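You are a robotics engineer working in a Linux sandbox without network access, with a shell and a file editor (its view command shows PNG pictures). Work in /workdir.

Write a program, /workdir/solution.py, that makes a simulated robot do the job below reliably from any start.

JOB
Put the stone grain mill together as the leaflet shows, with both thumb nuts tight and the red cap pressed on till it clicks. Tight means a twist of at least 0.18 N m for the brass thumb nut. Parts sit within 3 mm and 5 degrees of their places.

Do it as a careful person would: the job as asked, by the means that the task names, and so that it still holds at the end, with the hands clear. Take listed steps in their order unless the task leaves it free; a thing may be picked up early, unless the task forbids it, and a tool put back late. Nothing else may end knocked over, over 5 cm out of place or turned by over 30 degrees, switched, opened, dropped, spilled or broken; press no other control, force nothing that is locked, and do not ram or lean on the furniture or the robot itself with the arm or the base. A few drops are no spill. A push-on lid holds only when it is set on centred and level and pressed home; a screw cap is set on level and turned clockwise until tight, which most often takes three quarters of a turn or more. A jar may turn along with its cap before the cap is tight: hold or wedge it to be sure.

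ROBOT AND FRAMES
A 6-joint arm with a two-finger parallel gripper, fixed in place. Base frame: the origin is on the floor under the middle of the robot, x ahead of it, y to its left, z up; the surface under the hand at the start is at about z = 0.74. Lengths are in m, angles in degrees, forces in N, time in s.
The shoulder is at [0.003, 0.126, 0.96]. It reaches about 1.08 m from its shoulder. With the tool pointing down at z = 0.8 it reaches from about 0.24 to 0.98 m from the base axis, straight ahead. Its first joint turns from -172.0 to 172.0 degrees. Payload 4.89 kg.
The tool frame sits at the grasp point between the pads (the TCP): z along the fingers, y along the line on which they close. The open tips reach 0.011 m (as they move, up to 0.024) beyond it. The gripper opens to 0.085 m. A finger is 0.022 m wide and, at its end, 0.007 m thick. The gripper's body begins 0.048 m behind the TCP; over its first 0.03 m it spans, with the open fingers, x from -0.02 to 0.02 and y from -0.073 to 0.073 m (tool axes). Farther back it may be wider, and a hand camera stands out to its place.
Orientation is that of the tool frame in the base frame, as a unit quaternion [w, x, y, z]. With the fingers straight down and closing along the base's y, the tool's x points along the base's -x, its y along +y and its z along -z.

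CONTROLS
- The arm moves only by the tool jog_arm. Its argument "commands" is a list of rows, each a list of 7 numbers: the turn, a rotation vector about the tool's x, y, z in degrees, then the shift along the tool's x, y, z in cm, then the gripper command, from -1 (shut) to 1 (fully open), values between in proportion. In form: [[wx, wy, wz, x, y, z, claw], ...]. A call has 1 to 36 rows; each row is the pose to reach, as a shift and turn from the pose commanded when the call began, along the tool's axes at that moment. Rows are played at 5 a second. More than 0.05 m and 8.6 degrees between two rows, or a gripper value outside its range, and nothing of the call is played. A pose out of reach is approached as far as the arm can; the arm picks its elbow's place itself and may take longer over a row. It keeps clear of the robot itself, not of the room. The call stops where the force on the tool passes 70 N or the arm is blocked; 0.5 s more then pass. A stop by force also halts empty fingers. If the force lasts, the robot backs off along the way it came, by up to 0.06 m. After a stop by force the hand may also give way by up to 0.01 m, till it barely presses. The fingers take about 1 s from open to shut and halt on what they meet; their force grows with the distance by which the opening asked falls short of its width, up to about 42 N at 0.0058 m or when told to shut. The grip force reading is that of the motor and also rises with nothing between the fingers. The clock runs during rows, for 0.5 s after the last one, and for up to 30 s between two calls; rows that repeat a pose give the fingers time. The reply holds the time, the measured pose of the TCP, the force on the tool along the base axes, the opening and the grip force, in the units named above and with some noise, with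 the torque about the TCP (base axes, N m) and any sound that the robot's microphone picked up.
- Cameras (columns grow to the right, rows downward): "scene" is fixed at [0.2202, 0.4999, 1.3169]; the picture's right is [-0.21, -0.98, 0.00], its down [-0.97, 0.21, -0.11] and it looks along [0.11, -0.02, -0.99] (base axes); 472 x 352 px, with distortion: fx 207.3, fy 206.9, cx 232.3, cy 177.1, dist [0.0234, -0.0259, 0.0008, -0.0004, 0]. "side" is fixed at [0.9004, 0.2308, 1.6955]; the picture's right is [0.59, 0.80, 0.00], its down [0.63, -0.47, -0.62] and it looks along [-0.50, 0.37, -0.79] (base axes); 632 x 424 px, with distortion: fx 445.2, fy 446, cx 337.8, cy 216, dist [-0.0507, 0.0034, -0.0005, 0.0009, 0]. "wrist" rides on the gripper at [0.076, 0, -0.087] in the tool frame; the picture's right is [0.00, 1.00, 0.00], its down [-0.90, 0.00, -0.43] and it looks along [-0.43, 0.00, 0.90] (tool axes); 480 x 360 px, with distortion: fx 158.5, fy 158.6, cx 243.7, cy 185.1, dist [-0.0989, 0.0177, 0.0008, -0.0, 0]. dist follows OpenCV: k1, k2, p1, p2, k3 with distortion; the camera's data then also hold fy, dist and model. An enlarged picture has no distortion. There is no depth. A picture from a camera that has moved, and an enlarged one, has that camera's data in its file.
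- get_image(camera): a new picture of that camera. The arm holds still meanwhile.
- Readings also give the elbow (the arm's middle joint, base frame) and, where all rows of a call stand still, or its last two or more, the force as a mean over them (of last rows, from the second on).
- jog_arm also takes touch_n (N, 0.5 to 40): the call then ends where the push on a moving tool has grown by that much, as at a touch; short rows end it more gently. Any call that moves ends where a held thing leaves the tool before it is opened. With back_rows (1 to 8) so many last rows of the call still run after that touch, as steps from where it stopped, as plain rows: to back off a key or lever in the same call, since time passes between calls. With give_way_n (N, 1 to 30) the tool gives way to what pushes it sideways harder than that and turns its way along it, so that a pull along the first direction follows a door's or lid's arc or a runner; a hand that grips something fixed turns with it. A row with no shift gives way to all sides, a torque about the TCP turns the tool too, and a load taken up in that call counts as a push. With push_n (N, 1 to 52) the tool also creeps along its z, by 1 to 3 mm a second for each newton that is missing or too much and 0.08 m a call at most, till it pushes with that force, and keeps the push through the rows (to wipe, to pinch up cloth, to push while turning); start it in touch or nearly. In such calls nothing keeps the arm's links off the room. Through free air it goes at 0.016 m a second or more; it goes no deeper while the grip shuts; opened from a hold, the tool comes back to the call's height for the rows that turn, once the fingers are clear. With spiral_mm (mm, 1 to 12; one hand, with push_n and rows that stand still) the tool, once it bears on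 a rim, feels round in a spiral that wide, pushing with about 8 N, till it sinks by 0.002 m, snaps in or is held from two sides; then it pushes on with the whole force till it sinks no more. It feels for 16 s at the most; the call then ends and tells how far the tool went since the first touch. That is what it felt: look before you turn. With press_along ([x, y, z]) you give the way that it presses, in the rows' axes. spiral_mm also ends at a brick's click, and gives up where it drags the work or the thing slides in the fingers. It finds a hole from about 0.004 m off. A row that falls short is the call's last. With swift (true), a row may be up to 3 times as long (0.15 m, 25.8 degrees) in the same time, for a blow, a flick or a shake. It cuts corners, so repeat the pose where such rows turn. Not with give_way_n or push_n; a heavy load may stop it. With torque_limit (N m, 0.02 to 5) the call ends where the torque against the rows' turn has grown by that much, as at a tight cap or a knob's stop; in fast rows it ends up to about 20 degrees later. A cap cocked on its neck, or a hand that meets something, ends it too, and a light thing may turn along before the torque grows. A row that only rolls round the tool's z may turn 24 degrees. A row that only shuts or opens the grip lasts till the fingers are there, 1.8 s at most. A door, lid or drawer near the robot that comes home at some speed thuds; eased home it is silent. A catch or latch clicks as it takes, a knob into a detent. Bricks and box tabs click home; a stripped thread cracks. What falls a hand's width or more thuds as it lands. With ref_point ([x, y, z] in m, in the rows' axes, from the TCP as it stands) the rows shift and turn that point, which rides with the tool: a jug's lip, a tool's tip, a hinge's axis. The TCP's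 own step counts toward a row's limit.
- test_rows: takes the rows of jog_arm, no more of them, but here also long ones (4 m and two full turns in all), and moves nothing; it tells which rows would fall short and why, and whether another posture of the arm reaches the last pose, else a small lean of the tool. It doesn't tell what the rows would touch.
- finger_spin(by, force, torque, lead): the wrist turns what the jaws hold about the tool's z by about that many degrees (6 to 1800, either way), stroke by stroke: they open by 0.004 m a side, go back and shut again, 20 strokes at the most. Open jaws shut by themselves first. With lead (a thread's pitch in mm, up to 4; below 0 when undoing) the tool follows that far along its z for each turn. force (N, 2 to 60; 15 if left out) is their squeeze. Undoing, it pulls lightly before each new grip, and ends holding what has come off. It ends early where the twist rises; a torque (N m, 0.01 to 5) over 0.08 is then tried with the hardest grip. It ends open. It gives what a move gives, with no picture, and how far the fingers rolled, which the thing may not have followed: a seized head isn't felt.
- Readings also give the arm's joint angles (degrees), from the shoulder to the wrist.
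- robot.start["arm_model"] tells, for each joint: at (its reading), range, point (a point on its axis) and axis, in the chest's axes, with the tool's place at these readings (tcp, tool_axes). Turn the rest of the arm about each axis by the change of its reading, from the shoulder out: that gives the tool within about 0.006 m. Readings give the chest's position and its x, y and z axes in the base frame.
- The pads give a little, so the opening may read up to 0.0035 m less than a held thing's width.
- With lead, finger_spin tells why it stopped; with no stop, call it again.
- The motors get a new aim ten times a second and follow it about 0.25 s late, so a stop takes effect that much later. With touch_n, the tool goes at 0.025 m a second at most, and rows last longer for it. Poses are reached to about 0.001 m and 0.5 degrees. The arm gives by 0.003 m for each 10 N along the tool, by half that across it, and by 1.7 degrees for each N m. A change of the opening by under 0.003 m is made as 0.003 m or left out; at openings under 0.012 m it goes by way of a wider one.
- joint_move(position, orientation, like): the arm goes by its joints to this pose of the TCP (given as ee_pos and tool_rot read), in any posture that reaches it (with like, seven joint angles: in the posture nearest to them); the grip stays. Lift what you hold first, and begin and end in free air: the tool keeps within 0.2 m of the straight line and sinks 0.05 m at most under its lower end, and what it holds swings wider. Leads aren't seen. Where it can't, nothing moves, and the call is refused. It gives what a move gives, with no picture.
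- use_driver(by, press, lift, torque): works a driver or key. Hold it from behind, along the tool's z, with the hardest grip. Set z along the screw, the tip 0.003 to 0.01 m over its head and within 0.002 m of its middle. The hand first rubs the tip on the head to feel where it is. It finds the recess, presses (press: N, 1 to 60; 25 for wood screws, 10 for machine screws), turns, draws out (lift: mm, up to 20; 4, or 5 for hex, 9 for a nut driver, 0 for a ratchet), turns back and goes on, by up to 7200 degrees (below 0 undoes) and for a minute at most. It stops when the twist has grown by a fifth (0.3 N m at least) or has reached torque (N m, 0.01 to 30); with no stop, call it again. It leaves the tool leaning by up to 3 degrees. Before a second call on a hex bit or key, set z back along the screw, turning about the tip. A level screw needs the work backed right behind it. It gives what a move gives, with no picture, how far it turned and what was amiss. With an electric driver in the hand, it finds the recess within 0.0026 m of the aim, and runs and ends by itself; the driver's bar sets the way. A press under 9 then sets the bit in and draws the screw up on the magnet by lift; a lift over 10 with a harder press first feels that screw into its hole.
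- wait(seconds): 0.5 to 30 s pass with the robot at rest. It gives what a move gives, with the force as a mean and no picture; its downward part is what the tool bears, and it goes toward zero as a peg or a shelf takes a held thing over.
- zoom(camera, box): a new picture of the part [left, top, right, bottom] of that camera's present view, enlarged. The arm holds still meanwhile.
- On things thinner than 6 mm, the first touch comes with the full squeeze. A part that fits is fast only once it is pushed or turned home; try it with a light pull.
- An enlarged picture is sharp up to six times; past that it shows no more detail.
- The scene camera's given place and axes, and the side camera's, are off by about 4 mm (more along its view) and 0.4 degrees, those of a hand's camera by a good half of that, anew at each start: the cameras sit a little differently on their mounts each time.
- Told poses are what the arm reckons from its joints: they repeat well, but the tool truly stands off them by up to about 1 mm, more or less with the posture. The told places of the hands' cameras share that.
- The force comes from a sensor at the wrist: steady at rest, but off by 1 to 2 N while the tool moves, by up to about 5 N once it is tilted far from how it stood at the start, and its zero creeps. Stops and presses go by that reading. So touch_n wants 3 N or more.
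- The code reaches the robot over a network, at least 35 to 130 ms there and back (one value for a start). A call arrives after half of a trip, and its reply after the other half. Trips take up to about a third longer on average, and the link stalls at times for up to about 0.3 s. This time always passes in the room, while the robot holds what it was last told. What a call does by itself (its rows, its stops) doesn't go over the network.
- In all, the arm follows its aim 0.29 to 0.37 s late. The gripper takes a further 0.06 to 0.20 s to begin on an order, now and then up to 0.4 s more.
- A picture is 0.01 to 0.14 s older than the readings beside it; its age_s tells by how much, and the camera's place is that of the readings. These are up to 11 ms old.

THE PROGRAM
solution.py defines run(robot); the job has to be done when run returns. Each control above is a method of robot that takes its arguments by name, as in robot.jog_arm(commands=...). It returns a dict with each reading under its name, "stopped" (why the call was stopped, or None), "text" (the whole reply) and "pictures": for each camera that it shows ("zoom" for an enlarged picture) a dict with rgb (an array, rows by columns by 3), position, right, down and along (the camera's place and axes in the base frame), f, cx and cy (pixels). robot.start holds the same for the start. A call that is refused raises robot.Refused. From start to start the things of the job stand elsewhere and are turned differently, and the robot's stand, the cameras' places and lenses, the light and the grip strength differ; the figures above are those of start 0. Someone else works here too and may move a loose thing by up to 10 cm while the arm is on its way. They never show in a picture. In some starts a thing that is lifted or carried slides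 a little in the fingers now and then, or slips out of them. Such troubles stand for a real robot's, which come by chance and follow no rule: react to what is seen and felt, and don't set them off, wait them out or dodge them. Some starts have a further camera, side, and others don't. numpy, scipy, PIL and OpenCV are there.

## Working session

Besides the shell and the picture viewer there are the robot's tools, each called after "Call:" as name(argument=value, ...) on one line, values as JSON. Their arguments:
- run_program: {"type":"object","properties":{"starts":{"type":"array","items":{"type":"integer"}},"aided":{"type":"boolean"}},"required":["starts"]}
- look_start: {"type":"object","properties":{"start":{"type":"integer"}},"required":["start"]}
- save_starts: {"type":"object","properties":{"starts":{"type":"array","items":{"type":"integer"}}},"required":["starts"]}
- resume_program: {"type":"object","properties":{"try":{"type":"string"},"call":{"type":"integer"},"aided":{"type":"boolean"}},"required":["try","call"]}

Start 0 reads:
t: 0.0
ee_pos: [0.4307, 0.3146, 1.041]
tool_rot: [-0.001, 0.0, 1.0, 0.0]
ft_force: [0.0, 0.0, 0.0]
ft_torque: [0.0, 0.0, 0.0]
grip_width: 0.0853
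grip_force: 0.1
joint angles: [24.3, -1.5, 0.0, 106.5, 105.0, 90.0, 24.3]
elbow: [0.047, 0.002, 1.385]
chest position: [-0.0001, -0.0, 0.96]
chest axes: [[1.0, -0.0004, 0.0], [0.0004, 1.0, 0.0], [0.0, 0.0, 1.0]]
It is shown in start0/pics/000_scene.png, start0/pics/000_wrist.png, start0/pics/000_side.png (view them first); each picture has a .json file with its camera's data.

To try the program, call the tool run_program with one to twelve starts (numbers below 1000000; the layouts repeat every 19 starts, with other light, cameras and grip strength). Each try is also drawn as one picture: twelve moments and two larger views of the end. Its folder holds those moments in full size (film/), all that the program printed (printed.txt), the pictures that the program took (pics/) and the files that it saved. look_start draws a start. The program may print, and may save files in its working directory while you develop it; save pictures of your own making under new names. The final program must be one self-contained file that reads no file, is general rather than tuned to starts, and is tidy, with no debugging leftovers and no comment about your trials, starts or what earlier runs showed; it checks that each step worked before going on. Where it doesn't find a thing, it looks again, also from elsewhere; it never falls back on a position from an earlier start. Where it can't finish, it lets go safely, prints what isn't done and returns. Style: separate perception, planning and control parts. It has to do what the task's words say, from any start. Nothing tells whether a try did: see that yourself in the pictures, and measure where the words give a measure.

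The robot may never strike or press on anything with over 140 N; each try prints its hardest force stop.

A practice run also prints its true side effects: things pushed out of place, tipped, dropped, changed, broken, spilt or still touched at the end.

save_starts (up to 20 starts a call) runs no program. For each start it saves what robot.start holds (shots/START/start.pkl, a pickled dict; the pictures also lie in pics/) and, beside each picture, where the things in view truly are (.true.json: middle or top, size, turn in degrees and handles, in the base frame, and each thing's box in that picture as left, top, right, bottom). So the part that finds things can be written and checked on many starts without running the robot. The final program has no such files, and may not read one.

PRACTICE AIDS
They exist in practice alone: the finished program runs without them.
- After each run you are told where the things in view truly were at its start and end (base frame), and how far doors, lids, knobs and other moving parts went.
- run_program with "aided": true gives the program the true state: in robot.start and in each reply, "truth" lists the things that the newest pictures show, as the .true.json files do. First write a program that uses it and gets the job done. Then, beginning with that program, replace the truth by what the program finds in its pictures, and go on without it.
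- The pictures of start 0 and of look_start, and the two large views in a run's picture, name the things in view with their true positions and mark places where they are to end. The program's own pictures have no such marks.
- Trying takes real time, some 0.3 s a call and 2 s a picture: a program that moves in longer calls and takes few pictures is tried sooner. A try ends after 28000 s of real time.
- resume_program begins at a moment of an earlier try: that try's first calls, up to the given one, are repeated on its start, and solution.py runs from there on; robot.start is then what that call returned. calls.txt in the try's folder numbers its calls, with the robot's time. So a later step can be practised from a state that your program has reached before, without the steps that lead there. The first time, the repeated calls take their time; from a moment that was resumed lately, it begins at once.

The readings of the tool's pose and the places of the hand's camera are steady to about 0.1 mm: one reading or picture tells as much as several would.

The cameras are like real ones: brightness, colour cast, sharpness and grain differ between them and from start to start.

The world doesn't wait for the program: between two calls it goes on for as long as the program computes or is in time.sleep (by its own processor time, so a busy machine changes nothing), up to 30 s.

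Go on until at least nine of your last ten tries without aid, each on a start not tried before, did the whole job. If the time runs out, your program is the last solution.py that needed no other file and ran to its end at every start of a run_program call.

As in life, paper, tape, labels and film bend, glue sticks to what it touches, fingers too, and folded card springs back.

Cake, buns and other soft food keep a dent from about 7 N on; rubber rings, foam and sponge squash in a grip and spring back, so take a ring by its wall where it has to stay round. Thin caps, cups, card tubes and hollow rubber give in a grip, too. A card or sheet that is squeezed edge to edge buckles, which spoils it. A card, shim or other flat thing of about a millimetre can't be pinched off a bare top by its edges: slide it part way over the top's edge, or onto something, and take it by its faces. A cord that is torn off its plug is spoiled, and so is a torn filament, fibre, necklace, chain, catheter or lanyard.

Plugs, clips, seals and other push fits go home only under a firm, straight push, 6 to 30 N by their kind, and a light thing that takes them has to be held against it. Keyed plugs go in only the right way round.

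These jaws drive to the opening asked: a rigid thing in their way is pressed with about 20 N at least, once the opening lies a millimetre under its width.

```bash
cd /workdir; ls -laR . | head -50; for f in start0/pics/*.json; do echo $f; cat $f; echo; done; nproc; python3 -V
```

```text
.:
total 16
drwxr-xr-x  4 agent agent 4096 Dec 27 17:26 .
drwxr-xr-x 22 root  root  4096 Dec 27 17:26 ..
drwxr-xr-x  2 agent agent 4096 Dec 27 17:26 pics
drwxr-xr-x  3 agent agent 4096 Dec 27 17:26 start0

./pics:
total 8
drwxr-xr-x 2 agent agent 4096 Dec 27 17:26 .
drwxr-xr-x 4 agent agent 4096 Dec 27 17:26 ..

./start0:
total 12
drwxr-xr-x 3 agent agent 4096 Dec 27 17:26 .
drwxr-xr-x 4 agent agent 4096 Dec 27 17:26 ..
drwxr-xr-x 2 agent agent 4096 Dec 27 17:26 pics

./start0/pics:
total 876
drwxr-xr-x 2 agent agent   4096 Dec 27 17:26 .
drwxr-xr-x 3 agent agent   4096 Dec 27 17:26 ..
-rw-r--r-- 1 agent agent    278 Jan  1  1970 000_scene.json
-rw-r--r-- 1 agent agent 261016 Jan  1  1970 000_scene.png
-rw-r--r-- 1 agent agent    276 Jan  1  1970 000_side.json
-rw-r--r-- 1 agent agent 379826 Jan  1  1970 000_side.png
-rw-r--r-- 1 agent agent    268 Jan  1  1970 000_wrist.json
-rw-r--r-- 1 agent agent 230143 Jan  1  1970 000_wrist.png
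start0/pics/000_scene.json
{"position": [0.2202, 0.4999, 1.3169], "right": [-0.2109, -0.9775, 0.0], "down": [-0.9715, 0.2096, -0.1107], "along": [0.1082, -0.0233, -0.9939], "f": 207.3, "cx": 232.3, "cy": 177.1, "fy": 206.9, "dist": [0.0234, -0.0259, 0.0008, -0.0004, 0], "model": "radial", "age_s": 0.034}
start0/pics/000_side.json
{"position": [0.9004, 0.2308, 1.6955], "right": [0.5937, 0.8047, 0.0], "down": [0.6333, -0.4673, -0.6169], "along": [-0.4964, 0.3663, -0.7871], "f": 445.2, "cx": 337.8, "cy": 216.0, "fy": 446.0, "dist": [-0.0507, 0.0034, -0.0005, 0.0009, 0], "model": "radial", "age_s": 0.024}
start0/pics/000_wrist.json
{"position": [0.3547, 0.3144, 1.1277], "right": [0.0004, 1.0, 0.0002], "down": [0.9037, -0.0004, 0.4283], "along": [0.4283, 0.0, -0.9037], "f": 158.5, "cx": 243.7, "cy": 185.1, "fy": 158.6, "dist": [-0.0989, 0.0177, 0.0008, -0.0, 0], "model": "radial", "age_s": 0.032}
2
Python 3.13.15
```

View /workdir/start0/pics/000_scene.png

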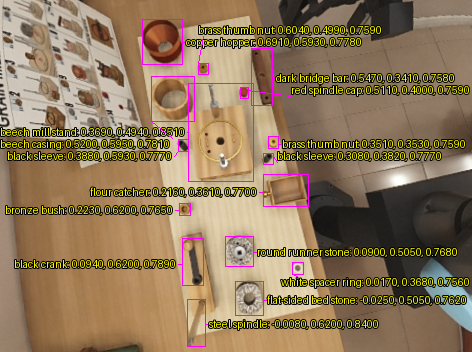

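View /workdir/start0/pics/000_wrist.png

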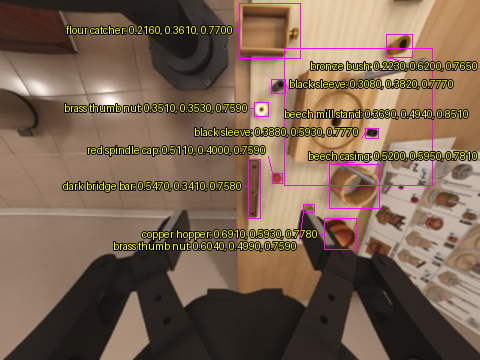

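View /workdir/start0/pics/000_side.png

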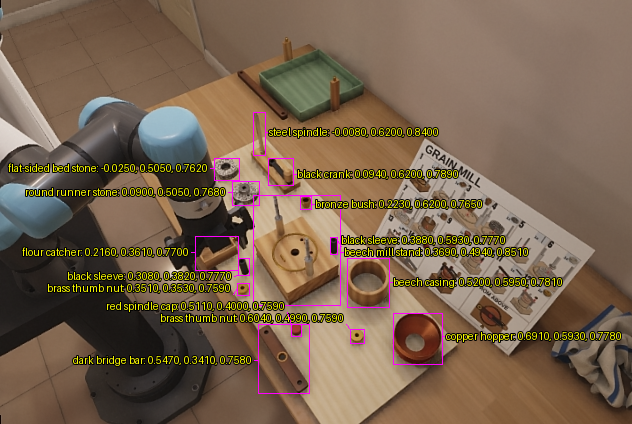

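Call:
save_starts(starts=[0,1,2,3,4,5,6,7,8,9,10,11,12,13,14,15,16,17,18])

```text
shots/0: start.pkl, pics/000_scene.true.json, pics/000_wrist.true.json, pics/000_side.true.json
shots/1: start.pkl, pics/000_scene.true.json, pics/000_wrist.true.json, pics/000_side.true.json
shots/2: start.pkl, pics/000_scene.true.json, pics/000_wrist.true.json, pics/000_side.true.json
shots/3: start.pkl, pics/000_scene.true.json, pics/000_wrist.true.json, pics/000_side.true.json
shots/4: start.pkl, pics/000_scene.true.json, pics/000_wrist.true.json, pics/000_side.true.json
shots/5: start.pkl, pics/000_scene.true.json, pics/000_wrist.true.json, pics/000_side.true.json
shots/6: start.pkl, pics/000_scene.true.json, pics/000_wrist.true.json, pics/000_side.true.json
shots/7: start.pkl, pics/000_scene.true.json, pics/000_wrist.true.json, pics/000_side.true.json
shots/8: start.pkl, pics/000_scene.true.json, pics/000_wrist.true.json, pics/000_side.true.json
shots/9: start.pkl, pics/000_scene.true.json, pics/000_wrist.true.json, pics/000_side.true.json
shots/10: start.pkl, pics/000_scene.true.json, pics/000_wrist.true.json, pics/000_side.true.json
shots/11: start.pkl, pics/000_scene.true.json, pics/000_wrist.true.json, pics/000_side.true.json
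shots/12: start.pkl, pics/000_scene.true.json, pics/000_wrist.true.json, pics/000_side.true.json
shots/13: start.pkl, pics/000_scene.true.json, pics/000_wrist.true.json, pics/000_side.true.json
shots/14: start.pkl, pics/000_scene.true.json, pics/000_wrist.true.json, pics/000_side.true.json
shots/15: start.pkl, pics/000_scene.true.json, pics/000_wrist.true.json, pics/000_side.true.json
shots/16: start.pkl, pics/000_scene.true.json, pics/000_wrist.true.json, pics/000_side.true.json
shots/17: start.pkl, pics/000_scene.true.json, pics/000_wrist.true.json, pics/000_side.true.json
shots/18: start.pkl, pics/000_scene.true.json, pics/000_wrist.true.json, pics/000_side.true.json
```

```bash
cd /workdir; ls -R shots/0; cat shots/0/pics/000_side.true.json; echo; python3 -c "
import pickle
d=pickle.load(open('shots/0/start.pkl','rb'))
for k,v in d.items():
    if k=='pictures':
        for c,p in v.items(): print(c,{a:(b.shape if a=='rgb' else b) for a,b in p.items()})
    else: print(k,':',v)
"; pip list 2>/dev/null; free -g
```

```text
shots/0:
pics
start.pkl

shots/0/pics:
000_scene.json
000_scene.png
000_scene.true.json
000_side.json
000_side.png
000_side.true.json
000_wrist.json
000_wrist.png
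000_wrist.true.json
{"time_s": 0.0, "things": [{"name": "beech mill stand", "centre": [0.369, 0.494, 0.851], "size": [0.17, 0.14, 0.198], "yaw": 177.0, "tilt": 0, "foot_top_z": [0.752, 0.95], "box": [253, 195, 340, 305]}, {"name": "bronze bush", "centre": [0.223, 0.62, 0.765], "size": [0.028, 0.028, 0.026], "yaw": -113.0, "tilt": 0, "foot_top_z": [0.752, 0.778], "box": [300, 196, 311, 209]}, {"name": "flat-sided bed stone", "centre": [-0.025, 0.505, 0.762], "size": [0.072, 0.06, 0.02], "yaw": 0.0, "tilt": 0, "foot_top_z": [0.752, 0.772], "box": [214, 158, 239, 180]}, {"name": "steel spindle", "centre": [-0.008, 0.62, 0.84], "size": [0.014, 0.014, 0.168], "yaw": 0.0, "tilt": 0, "foot_top_z": [0.756, 0.924], "box": [253, 112, 265, 155]}, {"name": "white spacer ring", "centre": [0.017, 0.368, 0.756], "size": [0.025, 0.025, 0.009], "yaw": 167.0, "tilt": 0, "foot_top_z": [0.752, 0.761]}, {"name": "round runner stone", "centre": [0.09, 0.505, 0.768], "size": [0.072, 0.072, 0.032], "yaw": 0.0, "tilt": 0, "foot_top_z": [0.752, 0.784], "box": [232, 181, 259, 205]}, {"name": "beech casing", "centre": [0.52, 0.595, 0.781], "size": [0.098, 0.098, 0.058], "yaw": 0.0, "tilt": 0, "foot_top_z": [0.752, 0.81], "box": [347, 258, 389, 307]}, {"name": "copper hopper", "centre": [0.691, 0.593, 0.778], "size": [0.1, 0.098, 0.052], "yaw": -80.0, "tilt": 0, "foot_top_z": [0.752, 0.804], "box": [393, 313, 442, 364]}, {"name": "dark bridge bar", "centre": [0.547, 0.341, 0.758], "size": [0.166, 0.028, 0.012], "yaw": 179.0, "tilt": 0, "foot_top_z": [0.752, 0.764], "box": [258, 324, 309, 393]}, {"name": "black crank", "centre": [0.094, 0.62, 0.789], "size": [0.113, 0.026, 0.07], "yaw": 0.0, "tilt": 3, "foot_top_z": [0.752, 0.826], "box": [268, 158, 293, 185]}, {"name": "flour catcher", "centre": [0.216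, 0.361, 0.77], "size": [0.068, 0.106, 0.036], "yaw": 179.0, "tilt": 0, "foot_top_z": [0.752, 0.788], "box": [195, 236, 238, 270]}, {"name": "black sleeve", "centre": [0.308, 0.382, 0.777], "size": [0.018, 0.018, 0.05], "yaw": 83.0, "tilt": 0, "foot_top_z": [0.752, 0.802], "box": [238, 258, 249, 275]}, {"name": "black sleeve", "centre": [0.388, 0.593, 0.777], "size": [0.018, 0.018, 0.05], "yaw": 47.0, "tilt": 0, "foot_top_z": [0.752, 0.802], "box": [330, 237, 337, 254]}, {"name": "brass thumb nut", "centre": [0.351, 0.353, 0.759], "size": [0.028, 0.028, 0.015], "yaw": 159.0, "tilt": 0, "foot_top_z": [0.752, 0.767], "box": [237, 283, 249, 295]}, {"name": "brass thumb nut", "centre": [0.604, 0.499, 0.759], "size": [0.028, 0.028, 0.015], "yaw": 165.0, "tilt": 0, "foot_top_z": [0.752, 0.767], "box": [350, 329, 364, 343]}, {"name": "red spindle cap", "centre": [0.511, 0.4, 0.759], "size": [0.024, 0.024, 0.015], "yaw": -58.0, "tilt": 0, "foot_top_z": [0.752, 0.767], "box": [291, 324, 301, 336]}]}
stopped : None
text : t: 0.0
ee_pos: [0.4307, 0.3146, 1.041]
tool_rot: [-0.001, 0.0, 1.0, 0.0]
ft_force: [0.0, 0.0, 0.0]
ft_torque: [0.0, 0.0, 0.0]
grip_width: 0.0853
grip_force: 0.1
joint angles: [24.3, -1.5, 0.0, 106.5, 105.0, 90.0, 24.3]
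elbow: [0.047, 0.002, 1.385]
chest position: [-0.0001, -0.0, 0.96]
chest axes: [[1.0, -0.0004, 0.0], [0.0004, 1.0, 0.0], [0.0, 0.0, 1.0]]
t : 0.0
ee_pos : [0.4307, 0.3146, 1.041]
tool_rot : [-0.001, 0.0, 1.0, 0.0]
ft_force : [0.0, 0.0, 0.0]
ft_torque : [0.0, 0.0, 0.0]
grip_width : 0.0853
grip_force : 0.1
joint angles : [24.3, -1.5, 0.0, 106.5, 105.0, 90.0, 24.3]
elbow : [0.047, 0.002, 1.385]
chest position : [-0.0001, -0.0, 0.96]
chest axes : [[1.0, -0.0004, 0.0], [0.0004, 1.0, 0.0], [0.0, 0.0, 1.0]]
scene {'position': array([0.2202, 0.4999, 1.3169]), 'right': array([-0.2109, -0.9775,  0.    ]), 'down': array([-0.9715,  0.2096, -0.1107]), 'along': array([ 0.1082, -0.0233, -0.9939]), 'f': 207.3, 'cx': 232.3, 'cy': 177.1, 'fy': 206.9, 'dist': array([ 0.0234, -0.0259,  0.0008, -0.0004,  0.    ]), 'model': 'radial', 'age_s': 0.034, 'rgb': (352, 472, 3)}
wrist {'position': array([0.3547, 0.3144, 1.1277]), 'right': array([4.e-04, 1.e+00, 2.e-04]), 'down': array([ 9.037e-01, -4.000e-04,  4.283e-01]), 'along': array([ 0.4283,  0.    , -0.9037]), 'f': 158.5, 'cx': 243.7, 'cy': 185.1, 'fy': 158.6, 'dist': array([-0.0989,  0.0177,  0.0008, -0.    ,  0.    ]), 'model': 'radial', 'age_s': 0.032, 'rgb': (360, 480, 3)}
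side {'position': array([0.9004, 0.2308, 1.6955]), 'right': array([0.5937, 0.8047, 0.    ]), 'down': array([ 0.6333, -0.4673, -0.6169]), 'along': array([-0.4964,  0.3663, -0.7871]), 'f': 445.2, 'cx': 337.8, 'cy': 216.0, 'fy': 446.0, 'dist': array([-0.0507,  0.0034, -0.0005,  0.0009,  0.    ]), 'model': 'radial', 'age_s': 0.024, 'rgb': (424, 632, 3)}
arm_model : {'at': [24.32, -1.47, 0.0, 106.53, 104.99, 89.96, 24.29], 'range': [[-170.0, 170.0], [-95.0, 112.0], [0.0, 0.0], [2.0, 164.0], [-66.0, 273.0], [-170.0, 170.0], [-175.0, 175.0]], 'point': [[0.06, 0.0, 0.0], [0.0032, 0.1258, 0.0], [0.0032, 0.1258, 0.0], [0.0472, 0.0019, 0.4249], [0.3921, 0.1578, 0.323], [0.3398, 0.2735, 0.323], [0.4308, 0.3147, 0.2229]], 'axis': [[0.0, 0.0, 1.0], [-0.4118, 0.9113, 0.0], [0.0, 0.0, 0.0], [-0.4118, 0.9113, 0.0], [0.4118, -0.9113, 0.0], [-0.9113, -0.4118, 0.0012], [-0.0014, 0.0001, -1.0]], 'slides': [False, False, False, False, False, False, False], 'tcp': [0.4306, 0.3147, 0.0809], 'tool_axes': [[-1.0, -0.0005, 0.0014], [-0.0005, 1.0, 0.0001], [-0.0014, 0.0001, -1.0]]}
               total        used        free      shared  buff/cache   available
Mem:               3           0           3           0           0           3
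Swap:              0           0           0
```

```bash
cd /workdir; python3 -c "
import json,glob,pickle
for s in range(19):
    T={}
    for c in ['scene','side','wrist']:
        try: d=json.load(open(f'shots/{s}/pics/000_{c}.true.json'))
        except: continue
        for t in d['things']:
            T[(t['name'],tuple(t['centre']))]=t
    st=pickle.load(open(f'shots/{s}/start.pkl','rb'))
    print('START',s,st['ee_pos'],st['tool_rot'],st['chest_position'] if 'chest_position' in st else st['chest position'], st['joint angles'], list(st['pictures']), st['pictures']['scene']['position'],st['pictures']['scene']['along'], st['pictures']['scene']['rgb'].shape,st['pictures']['scene']['f'],st['pictures']['wrist']['rgb'].shape,st['pictures']['wrist']['f'])
    for k,t in sorted(T.items()):
        print('   ',t['name'],t['centre'],t['size'],t['yaw'],t['tilt'],t['foot_top_z'],{a:b for a,b in t.items() if a not in ('name','centre','size','yaw','tilt','foot_top_z','box')})
" > all_truth.txt; head -120 all_truth.txt; grep START all_truth.txt
```

```text
START 0 [0.4307, 0.3146, 1.041] [-0.001, 0.0, 1.0, 0.0] [-0.0001, -0.0, 0.96] [24.3, -1.5, 0.0, 106.5, 105.0, 90.0, 24.3] ['scene', 'wrist', 'side'] [0.2202 0.4999 1.3169] [ 0.1082 -0.0233 -0.9939] (352, 472, 3) 207.3 (360, 480, 3) 158.5
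    beech casing [0.52, 0.595, 0.781] [0.098, 0.098, 0.058] 0.0 0 [0.752, 0.81] {}
    beech mill stand [0.369, 0.494, 0.851] [0.17, 0.14, 0.198] 177.0 0 [0.752, 0.95] {}
    black crank [0.094, 0.62, 0.789] [0.113, 0.026, 0.07] 0.0 3 [0.752, 0.826] {}
    black sleeve [0.308, 0.382, 0.777] [0.018, 0.018, 0.05] 83.0 0 [0.752, 0.802] {}
    black sleeve [0.388, 0.593, 0.777] [0.018, 0.018, 0.05] 47.0 0 [0.752, 0.802] {}
    brass thumb nut [0.351, 0.353, 0.759] [0.028, 0.028, 0.015] 159.0 0 [0.752, 0.767] {}
    brass thumb nut [0.604, 0.499, 0.759] [0.028, 0.028, 0.015] 165.0 0 [0.752, 0.767] {}
    bronze bush [0.223, 0.62, 0.765] [0.028, 0.028, 0.026] -113.0 0 [0.752, 0.778] {}
    copper hopper [0.691, 0.593, 0.778] [0.1, 0.098, 0.052] -80.0 0 [0.752, 0.804] {}
    dark bridge bar [0.547, 0.341, 0.758] [0.166, 0.028, 0.012] 179.0 0 [0.752, 0.764] {}
    flat-sided bed stone [-0.025, 0.505, 0.762] [0.072, 0.06, 0.02] 0.0 0 [0.752, 0.772] {}
    flour catcher [0.216, 0.361, 0.77] [0.068, 0.106, 0.036] 179.0 0 [0.752, 0.788] {}
    red spindle cap [0.511, 0.4, 0.759] [0.024, 0.024, 0.015] -58.0 0 [0.752, 0.767] {}
    round runner stone [0.09, 0.505, 0.768] [0.072, 0.072, 0.032] 0.0 0 [0.752, 0.784] {}
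    steel spindle [-0.008, 0.62, 0.84] [0.014, 0.014, 0.168] 0.0 0 [0.756, 0.924] {}
    white spacer ring [0.017, 0.368, 0.756] [0.025, 0.025, 0.009] 167.0 0 [0.752, 0.761] {}
START 1 [0.1285, 0.5251, 1.0645] [0.0, 0.0, 1.0, 0.0] [0.0, 0.0, 0.9601] [67.9, 3.8, 0.0, 97.6, 101.4, 90.0, 68.0] ['scene', 'wrist', 'side'] [0.3998 0.5001 1.4769] [-0.1713  0.0694 -0.9828] (352, 472, 3) 209.1 (360, 480, 3) 158.5
    beech casing [0.62, 0.695, 0.781] [0.098, 0.098, 0.058] 0.0 0 [0.752, 0.81] {}
    beech mill stand [0.472, 0.671, 0.851] [0.17, 0.14, 0.198] -88.0 0 [0.752, 0.95] {}
    black crank [0.194, 0.72, 0.789] [0.113, 0.026, 0.07] 0.0 3 [0.752, 0.826] {}
    black sleeve [0.597, 0.486, 0.777] [0.018, 0.018, 0.05] 104.0 0 [0.752, 0.802] {}
    black sleeve [0.745, 0.488, 0.777] [0.018, 0.018, 0.05] -156.0 0 [0.752, 0.802] {}
    brass thumb nut [0.4, 0.465, 0.759] [0.028, 0.028, 0.015] 158.0 0 [0.752, 0.767] {}
    brass thumb nut [0.777, 0.532, 0.759] [0.028, 0.028, 0.015] -49.0 0 [0.752, 0.767] {}
    bronze bush [0.311, 0.726, 0.765] [0.028, 0.028, 0.026] -136.0 0 [0.752, 0.778] {}
    copper hopper [0.756, 0.677, 0.778] [0.1, 0.098, 0.052] 71.0 0 [0.752, 0.804] {}
    dark bridge bar [0.69, 0.585, 0.758] [0.166, 0.028, 0.012] 0.0 0 [0.752, 0.764] {}
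    flat-sided bed stone [0.075, 0.605, 0.762] [0.072, 0.06, 0.02] 0.0 0 [0.752, 0.772] {}
    flour catcher [0.288, 0.516, 0.77] [0.068, 0.106, 0.036] 0.0 0 [0.752, 0.788] {}
    red spindle cap [0.292, 0.639, 0.759] [0.024, 0.024, 0.015] -11.0 0 [0.752, 0.767] {}
    round runner stone [0.19, 0.605, 0.768] [0.072, 0.072, 0.032] 0.0 0 [0.752, 0.784] {}
    steel spindle [0.092, 0.72, 0.84] [0.014, 0.014, 0.168] 0.0 0 [0.756, 0.924] {}
    white spacer ring [0.136, 0.503, 0.756] [0.025, 0.025, 0.009] 111.0 0 [0.752, 0.761] {}
START 2 [0.1213, 0.4325, 1.0619] [0.001, 0.0, 1.0, 0.001] [-0.0002, -0.0001, 0.9598] [64.1, -9.4, 0.0, 110.5, 101.3, 90.0, 64.1] ['scene', 'wrist', 'side'] [ 0.4002 -0.4991  1.4763] [ 0.196   0.7156 -0.6705] (352, 472, 3) 209.5 (360, 480, 3) 158.5
    beech casing [0.532, 0.622, 0.781] [0.098, 0.098, 0.058] 107.0 0 [0.752, 0.81] {}
    beech mill stand [0.33, 0.57, 0.851] [0.17, 0.14, 0.198] 0.0 0 [0.752, 0.95] {}
    black crank [0.12, 0.618, 0.787] [0.113, 0.026, 0.07] -74.0 0 [0.752, 0.822] {}
    black sleeve [0.21, 0.608, 0.777] [0.018, 0.018, 0.05] 65.0 0 [0.752, 0.802] {}
    black sleeve [0.417, 0.346, 0.777] [0.018, 0.018, 0.05] 15.0 0 [0.752, 0.802] {}
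    brass thumb nut [0.538, 0.461, 0.759] [0.028, 0.028, 0.015] -115.0 0 [0.752, 0.767] {}
    brass thumb nut [0.543, 0.36, 0.759] [0.028, 0.028, 0.015] 133.0 0 [0.752, 0.767] {}
    bronze bush [0.212, 0.545, 0.765] [0.028, 0.028, 0.026] -46.0 0 [0.752, 0.778] {}
    copper hopper [0.711, 0.57, 0.778] [0.1, 0.098, 0.052] 43.0 0 [0.752, 0.804] {}
    dark bridge bar [0.679, 0.451, 0.758] [0.166, 0.028, 0.012] -170.0 0 [0.752, 0.764] {}
    flat-sided bed stone [0.007, 0.371, 0.762] [0.072, 0.06, 0.02] 74.0 0 [0.752, 0.772] {}
    flour catcher [0.32, 0.413, 0.77] [0.068, 0.106, 0.036] -58.0 0 [0.752, 0.788] {}
    red spindle cap [0.212, 0.371, 0.759] [0.024, 0.024, 0.015] 131.0 0 [0.752, 0.767] {}
    round runner stone [0.09, 0.505, 0.768] [0.072, 0.072, 0.032] 0.0 0 [0.752, 0.784] {}
    steel spindle [-0.008, 0.62, 0.84] [0.014, 0.014, 0.168] 0.0 0 [0.756, 0.924] {}
    white spacer ring [0.078, 0.37, 0.756] [0.025, 0.025, 0.009] -27.0 0 [0.752, 0.761] {}
START 3 [0.3614, 0.3936, 1.063] [0.0, 0.0, 1.0, 0.0] [0.0001, 0.0, 0.96] [36.9, -0.9, 0.0, 102.6, 101.7, 90.0, 36.9] ['scene', 'wrist', 'side'] [0.2199 0.5001 1.4769] [-0.0724  0.1062 -0.9917] (352, 472, 3) 210.9 (360, 480, 3) 158.5
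    beech casing [0.495, 0.768, 0.781] [0.098, 0.098, 0.058] -9.0 0 [0.752, 0.81] {}
    beech mill stand [0.311, 0.711, 0.851] [0.17, 0.14, 0.198] -10.0 0 [0.752, 0.95] {}
    black crank [0.094, 0.77, 0.789] [0.113, 0.026, 0.07] 0.0 3 [0.752, 0.826] {}
    black sleeve [0.399, 0.58, 0.777] [0.018, 0.018, 0.05] -177.0 0 [0.752, 0.802] {}
    black sleeve [0.485, 0.675, 0.777] [0.018, 0.018, 0.05] -89.0 0 [0.752, 0.802] {}
    brass thumb nut [0.514, 0.589, 0.759] [0.028, 0.028, 0.015] -146.0 0 [0.752, 0.767] {}
    brass thumb nut [0.611, 0.581, 0.759] [0.028, 0.028, 0.015] 21.0 0 [0.752, 0.767] {}
    bronze bush [0.445, 0.63, 0.765] [0.028, 0.028, 0.026] -144.0 0 [0.752, 0.778] {}
    copper hopper [0.665, 0.745, 0.778] [0.1, 0.098, 0.052] 0.0 0 [0.752, 0.804] {}
    dark bridge bar [0.59, 0.635, 0.758] [0.166, 0.028, 0.012] 0.0 0 [0.752, 0.764] {}
    flat-sided bed stone [-0.025, 0.655, 0.762] [0.072, 0.06, 0.02] 0.0 0 [0.752, 0.772] {}
    flour catcher [0.308, 0.522, 0.77] [0.068, 0.106, 0.036] -21.0 0 [0.752, 0.788] {}
    red spindle cap [0.421, 0.498, 0.759] [0.024, 0.024, 0.015] -34.0 0 [0.752, 0.767] {}
    round runner stone [0.09, 0.655, 0.768] [0.072, 0.072, 0.032] 0.0 0 [0.752, 0.784] {}
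    steel spindle [-0.008, 0.77, 0.84] [0.014, 0.014, 0.168] 0.0 0 [0.756, 0.924] {}
    white spacer ring [-0.029, 0.551, 0.756] [0.025, 0.025, 0.009] -55.0 0 [0.752, 0.761] {}
START 4 [0.5472, 0.1211, 1.0209] [0.0, 0.0, 1.0, 0.0] [-0.0, 0.0001, 0.9602] [-1.5, 1.5, 0.0, 106.6, 108.1, 90.0, -1.5] ['scene', 'wrist', 'side'] [0.4    0.6494 1.3129] [ 0.0024 -0.5527 -0.8334] (352, 472, 3) 207.2 (360, 480, 3) 158.5
    beech casing [0.683, 0.616, 0.781] [0.098, 0.098, 0.058] -122.0 0 [0.752, 0.81] {}
    beech mill stand [0.482, 0.404, 0.851] [0.17, 0.14, 0.198] -97.0 0 [0.752, 0.95] {}
    black crank [0.471, 0.565, 0.764] [0.113, 0.026, 0.07] 45.0 87 [0.749, 0.78] {}
    black sleeve [0.584, 0.523, 0.777] [0.018, 0.018, 0.05] -8.0 0 [0.752, 0.802] {}
    black sleeve [0.622, 0.499, 0.777] [0.018, 0.018, 0.05] -71.0 0 [0.752, 0.802] {}
    brass thumb nut [0.607, 0.434, 0.759] [0.028, 0.028, 0.015] -89.0 0 [0.752, 0.767] {}
    brass thumb nut [0.829, 0.357, 0.759] [0.028, 0.028, 0.015] -81.0 0 [0.752, 0.767] {}
    bronze bush [0.345, 0.61, 0.765] [0.028, 0.028, 0.026] 87.0 0 [0.752, 0.778] {}
    copper hopper [0.85, 0.622, 0.778] [0.1, 0.098, 0.052] -92.0 0 [0.752, 0.804] {}
    dark bridge bar [0.74, 0.485, 0.758] [0.166, 0.028, 0.012] 0.0 0 [0.752, 0.764] {}
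    flat-sided bed stone [0.125, 0.505, 0.762] [0.072, 0.06, 0.02] 0.0 0 [0.752, 0.772] {}
    flour catcher [0.302, 0.352, 0.77] [0.068, 0.106, 0.036] 79.0 0 [0.752, 0.788] {}
    red spindle cap [0.759, 0.337, 0.759] [0.024, 0.024, 0.015] 27.0 0 [0.752, 0.767] {}
    round runner stone [0.24, 0.505, 0.768] [0.072, 0.072, 0.032] 0.0 0 [0.752, 0.784] {}
    steel spindle [0.142, 0.62, 0.84] [0.014, 0.014, 0.168] 0.0 0 [0.756, 0.924] {}
    white spacer ring [0.096, 0.386, 0.756] [0.025, 0.025, 0.009] 110.0 0 [0.752, 0.761] {}
START 5 [0.0089, 0.5608, 1.0732] [0.0, 0.0, 1.0, 0.0] [-0.0, 0.0001, 0.96] [81.5, 8.1, 0.0, 91.5, 99.7, 90.0, 81.5] ['scene', 'wrist', 'side'] [ 0.4001 -0.4988  1.3136] [ 0.1378  0.9418 -0.3065] (352, 472, 3) 228.4 (360, 480, 3) 158.5
    beech casing [0.61, 0.585, 0.781] [0.098, 0.098, 0.058] -125.0 0 [0.752, 0.81] {}
    beech mill stand [0.43, 0.57, 0.851] [0.17, 0.14, 0.198] 0.0 0 [0.752, 0.95] {}
    black crank [0.269, 0.432, 0.764] [0.113, 0.026, 0.07] -97.0 87 [0.749, 0.78] {}
    black sleeve [0.79, 0.439, 0.777] [0.018, 0.018, 0.05] -13.0 0 [0.752, 0.802] {}
    black sleeve [0.808, 0.384, 0.777] [0.018, 0.018, 0.05] 95.0 0 [0.752, 0.802] {}
    brass thumb nut [0.656, 0.442, 0.759] [0.028, 0.028, 0.015] 98.0 0 [0.752, 0.767] {}
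    brass thumb nut [0.744, 0.439, 0.759] [0.028, 0.028, 0.015] 13.0 0 [0.752, 0.767] {}
    bronze bush [0.547, 0.481, 0.765] [0.028, 0.028, 0.026] -27.0 0 [0.752, 0.778] {}
    copper hopper [0.791, 0.606, 0.778] [0.1, 0.098, 0.052] 165.0 0 [0.752, 0.804] {}
    dark bridge bar [0.69, 0.485, 0.758] [0.166, 0.028, 0.012] 0.0 0 [0.752, 0.764] {}
    flat-sided bed stone [0.075, 0.505, 0.762] [0.072, 0.06, 0.02] 0.0 0 [0.752, 0.772] {}
    flour catcher [0.394, 0.406, 0.77] [0.068, 0.106, 0.036] 132.0 0 [0.752, 0.788] {}
    red spindle cap [0.642, 0.341, 0.759] [0.024, 0.024, 0.015] -167.0 0 [0.752, 0.767] {}
    round runner stone [0.19, 0.505, 0.768] [0.072, 0.072, 0.032] 0.0 0 [0.752, 0.784] {}
    steel spindle [0.092, 0.62, 0.84] [0.014, 0.014, 0.168] 0.0 0 [0.756, 0.924] {}
    white spacer ring [0.135, 0.394, 0.756] [0.025, 0.025, 0.009] 157.0 0 [0.752, 0.761] {}
START 6 [0.3549, 0.4785, 1.0277] [-0.001, 0.001, 1.0, 0.001] [-0.0001, 0.0001, 0.9602] [44.5, 9.4, 0.0, 96.9, 106.3, 89.9, 44.6] ['scene', 'wrist', 'side'] [ 0.2199 -0.649   1.477 ] [-0.0464  0.7799 -0.6241] (352, 472, 3) 249.8 (360, 480, 3) 158.5
    beech casing [0.72, 0.545, 0.781] [0.098, 0.098, 0.058] 0.0 0 [0.752, 0.81] {}
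    beech mill stand [0.553, 0.512, 0.851] [0.17, 0.14, 0.198] 65.0 0 [0.752, 0.95] {}
    black crank [0.329, 0.573, 0.787] [0.113, 0.026, 0.07] 95.0 0 [0.752, 0.822] {}
    black sleeve [0.833, 0.334, 0.777] [0.018, 0.018, 0.05] 51.0 0 [0.752, 0.802] {}
    black sleeve [0.882, 0.29, 0.777] [0.018, 0.018, 0.05] -54.0 0 [0.752, 0.802] {}
    brass thumb nut [0.79, 0.318, 0.759] [0.028, 0.028, 0.015] 79.0 0 [0.752, 0.767] {}
    brass thumb nut [0.802, 0.56, 0.759] [0.028, 0.028, 0.015] -85.0 0 [0.752, 0.767] {}
    bronze bush [0.467, 0.285, 0.765] [0.028, 0.028, 0.026] 15.0 0 [0.752, 0.778] {}
    copper hopper [0.905, 0.539, 0.778] [0.1, 0.098, 0.052] -22.0 0 [0.752, 0.804] {}
    dark bridge bar [0.911, 0.431, 0.758] [0.166, 0.028, 0.012] -177.0 0 [0.752, 0.764] {}
    flat-sided bed stone [0.175, 0.455, 0.762] [0.072, 0.06, 0.02] 0.0 0 [0.752, 0.772] {}
    flour catcher [0.581, 0.324, 0.77] [0.068, 0.106, 0.036] 41.0 0 [0.752, 0.788] {}
    red spindle cap [0.386, 0.434, 0.759] [0.024, 0.024, 0.015] 36.0 0 [0.752, 0.767] {}
    round runner stone [0.29, 0.455, 0.768] [0.072, 0.072, 0.032] 0.0 0 [0.752, 0.784] {}
    steel spindle [0.192, 0.57, 0.84] [0.014, 0.014, 0.168] 0.0 0 [0.756, 0.924] {}
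    white spacer ring [0.159, 0.334, 0.756] [0.025, 0.025, 0.009] 46.0 0 [0.752, 0.761] {}
START 7 [-0.1473, 0.4522, 1.0967] [-0.001, 0.001, 1.0, 0.001] [0.0001, 0.0, 0.96] [99.0, -1.4, 0.0, 98.2, 96.9, 89.9, 99.0] ['scene', 'wrist', 'side'] [ 0.3995 -0.499   1.4775] [-0.3721  0.785  -0.4953] (352, 472, 3) 241.1 (360, 480, 3) 158.5
START 0 [0.4307, 0.3146, 1.041] [-0.001, 0.0, 1.0, 0.0] [-0.0001, -0.0, 0.96] [24.3, -1.5, 0.0, 106.5, 105.0, 90.0, 24.3] ['scene', 'wrist', 'side'] [0.2202 0.4999 1.3169] [ 0.1082 -0.0233 -0.9939] (352, 472, 3) 207.3 (360, 480, 3) 158.5
START 1 [0.1285, 0.5251, 1.0645] [0.0, 0.0, 1.0, 0.0] [0.0, 0.0, 0.9601] [67.9, 3.8, 0.0, 97.6, 101.4, 90.0, 68.0] ['scene', 'wrist', 'side'] [0.3998 0.5001 1.4769] [-0.1713  0.0694 -0.9828] (352, 472, 3) 209.1 (360, 480, 3) 158.5
START 2 [0.1213, 0.4325, 1.0619] [0.001, 0.0, 1.0, 0.001] [-0.0002, -0.0001, 0.9598] [64.1, -9.4, 0.0, 110.5, 101.3, 90.0, 64.1] ['scene', 'wrist', 'side'] [ 0.4002 -0.4991  1.4763] [ 0.196   0.7156 -0.6705] (352, 472, 3) 209.5 (360, 480, 3) 158.5
START 3 [0.3614, 0.3936, 1.063] [0.0, 0.0, 1.0, 0.0] [0.0001, 0.0, 0.96] [36.9, -0.9, 0.0, 102.6, 101.7, 90.0, 36.9] ['scene', 'wrist', 'side'] [0.2199 0.5001 1.4769] [-0.0724  0.1062 -0.9917] (352, 472, 3) 210.9 (360, 480, 3) 158.5
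START 4 [0.5472, 0.1211, 1.0209] [0.0, 0.0, 1.0, 0.0] [-0.0, 0.0001, 0.9602] [-1.5, 1.5, 0.0, 106.6, 108.1, 90.0, -1.5] ['scene', 'wrist', 'side'] [0.4    0.6494 1.3129] [ 0.0024 -0.5527 -0.8334] (352, 472, 3) 207.2 (360, 480, 3) 158.5
START 5 [0.0089, 0.5608, 1.0732] [0.0, 0.0, 1.0, 0.0] [-0.0, 0.0001, 0.96] [81.5, 8.1, 0.0, 91.5, 99.7, 90.0, 81.5] ['scene', 'wrist', 'side'] [ 0.4001 -0.4988  1.3136] [ 0.1378  0.9418 -0.3065] (352, 472, 3) 228.4 (360, 480, 3) 158.5
START 6 [0.3549, 0.4785, 1.0277] [-0.001, 0.001, 1.0, 0.001] [-0.0001, 0.0001, 0.9602] [44.5, 9.4, 0.0, 96.9, 106.3, 89.9, 44.6] ['scene', 'wrist', 'side'] [ 0.2199 -0.649   1.477 ] [-0.0464  0.7799 -0.6241] (352, 472, 3) 249.8 (360, 480, 3) 158.5
START 7 [-0.1473, 0.4522, 1.0967] [-0.001, 0.001, 1.0, 0.001] [0.0001, 0.0, 0.96] [99.0, -1.4, 0.0, 98.2, 96.9, 89.9, 99.0] ['scene', 'wrist', 'side'] [ 0.3995 -0.499   1.4775] [-0.3721  0.785  -0.4953] (352, 472, 3) 241.1 (360, 480, 3) 158.5
START 8 [0.1659, 0.5497, 1.0707] [0.0, 0.0, 1.0, 0.0] [0.0, 0.0, 0.96] [65.3, 7.8, 0.0, 92.2, 100.0, 90.0, 65.3] ['scene', 'wrist', 'side'] [ 0.3997 -0.4988  1.4737] [-0.2052  0.9488 -0.2403] (352, 472, 3) 242.9 (360, 480, 3) 158.5
START 9 [0.4383, 0.4423, 1.1152] [0.0, 0.001, 1.0, 0.0] [0.0, -0.0001, 0.9599] [36.2, 10.2, 0.0, 82.9, 93.0, 90.0, 36.3] ['scene', 'wrist', 'side'] [ 0.3994 -0.649   1.3178] [-0.4821  0.8423 -0.2411] (352, 472, 3) 220.8 (360, 480, 3) 158.5
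START 10 [0.5899, 0.1847, 1.1275] [0.0, 0.0, 1.0, 0.0] [-0.0001, -0.0002, 0.96] [5.4, 7.2, 0.0, 84.6, 91.8, 90.0, 5.4] ['scene', 'wrist', 'side'] [0.2204 0.5003 1.317 ] [ 0.2771  0.1973 -0.9404] (352, 472, 3) 207.3 (360, 480, 3) 158.5
START 11 [0.5626, 0.1736, 1.0805] [0.0, 0.0, 1.0, 0.0] [0.0, -0.0001, 0.96] [4.5, 3.7, 0.0, 95.3, 99.0, 90.0, 4.5] ['scene', 'wrist', 'side'] [0.2202 0.4996 1.4729] [ 0.162  -0.3216 -0.9329] (352, 472, 3) 207.3 (360, 480, 3) 158.5
START 12 [0.3049, 0.4401, 1.0909] [0.0, 0.0, 1.0, 0.0] [0.0001, -0.0002, 0.96] [45.5, -0.4, 0.0, 98.1, 97.7, 90.0, 45.5] ['scene', 'wrist', 'side'] [0.0506 0.6499 1.3129] [ 0.4387 -0.1036 -0.8926] (352, 472, 3) 207.3 (360, 480, 3) 158.5
START 13 [0.1674, 0.5331, 1.0255] [0.0, 0.001, 1.0, 0.0] [-0.0, 0.0001, 0.9601] [64.4, 7.0, 0.0, 99.9, 106.9, 90.0, 64.4] ['scene', 'wrist', 'side'] [ 0.3996 -0.4992  1.4732] [-0.2963  0.6406 -0.7084] (352, 472, 3) 243.6 (360, 480, 3) 158.5
START 14 [0.008, 0.6272, 1.0188] [0.0, 0.0, 1.0, 0.0] [0.0001, 0.0, 0.96] [82.5, 18.7, 0.0, 86.3, 105.0, 90.0, 82.5] ['scene', 'wrist', 'side'] [0.3997 0.5003 1.477 ] [-0.21    0.1924 -0.9586] (352, 472, 3) 211.1 (360, 480, 3) 158.5
START 15 [0.3289, 0.3245, 1.0681] [0.0, 0.0, 1.0, 0.0] [-0.0, -0.0001, 0.96] [31.8, -11.8, 0.0, 111.5, 99.7, 90.0, 31.8] ['scene', 'wrist', 'side'] [0.0504 0.4997 1.476 ] [ 0.2691 -0.2369 -0.9335] (352, 472, 3) 216.0 (360, 480, 3) 158.5
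START 16 [-0.0692, 0.5001, 1.0861] [0.0, 0.0, 1.0, 0.001] [-0.0001, 0.0, 0.9601] [89.5, 1.5, 0.0, 96.9, 98.4, 90.0, 89.5] ['scene', 'wrist', 'side'] [ 0.2199 -0.4988  1.3166] [-0.0753  0.9138 -0.399 ] (352, 472, 3) 210.5 (360, 480, 3) 158.5
START 17 [0.1974, 0.4312, 1.0616] [0.0, 0.0, 1.0, -0.001] [0.0001, -0.0001, 0.9601] [55.1, -7.0, 0.0, 108.5, 101.5, 90.1, 55.2] ['scene', 'wrist', 'side'] [ 0.3995 -0.6492  1.4773] [-0.3923  0.6335 -0.6669] (352, 472, 3) 239.8 (360, 480, 3) 158.5
START 18 [0.0554, 0.5203, 1.1185] [0.0, 0.0, 1.0, 0.0] [-0.0002, -0.0, 0.96] [75.6, 1.5, 0.0, 92.0, 93.5, 90.0, 75.6] ['scene', 'wrist', 'side'] [ 0.4001 -0.6488  1.4738] [ 0.1311  0.9785 -0.1593] (352, 472, 3) 215.1 (360, 480, 3) 158.5
```

```bash
cd /workdir; python3 -c "
import cv2, numpy as np
ims=[cv2.imread(f'shots/{s}/pics/000_scene.png') for s in range(19)]
print([i.shape for i in ims])
ims=[cv2.resize(i,(472,352)) for i in ims]
ims.append(ims[0]*0)
cv2.imwrite('m1.png',np.vstack([np.hstack(ims[i*4:i*4+4]) for i in range(3)]))
cv2.imwrite('m2.png',np.vstack([np.hstack(ims[i*4:i*4+4]) for i in range(3,5)]))
"; python3 -c "import cv2,scipy,numpy,PIL;print(cv2.__version__,scipy.__version__,numpy.__version__,PIL.__version__)"; python3 -c "import matplotlib"; python3 -c "import numba"; which gcc g++
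```

```text
[(352, 472, 3), (352, 472, 3), (352, 472, 3), (352, 472, 3), (352, 472, 3), (352, 472, 3), (352, 472, 3), (352, 472, 3), (352, 472, 3), (352, 472, 3), (352, 472, 3), (352, 472, 3), (352, 472, 3), (352, 472, 3), (352, 472, 3), (352, 472, 3), (352, 472, 3), (352, 472, 3), (352, 472, 3)]
4.12.0 1.16.1 2.3.5 12.3.0Traceback (most recent call last):
  File "<string>", line 1, in <module>
    import matplotlib
ModuleNotFoundError: No module named 'matplotlib'
Traceback (most recent call last):
  File "<string>", line 1, in <module>
    import numba
ModuleNotFoundError: No module named 'numba'
which: no gcc in (/usr/local/sbin:/usr/local/bin:/usr/sbin:/usr/bin:/sbin:/bin)
which: no g++ in (/usr/local/sbin:/usr/local/bin:/usr/sbin:/usr/bin:/sbin:/bin)
```

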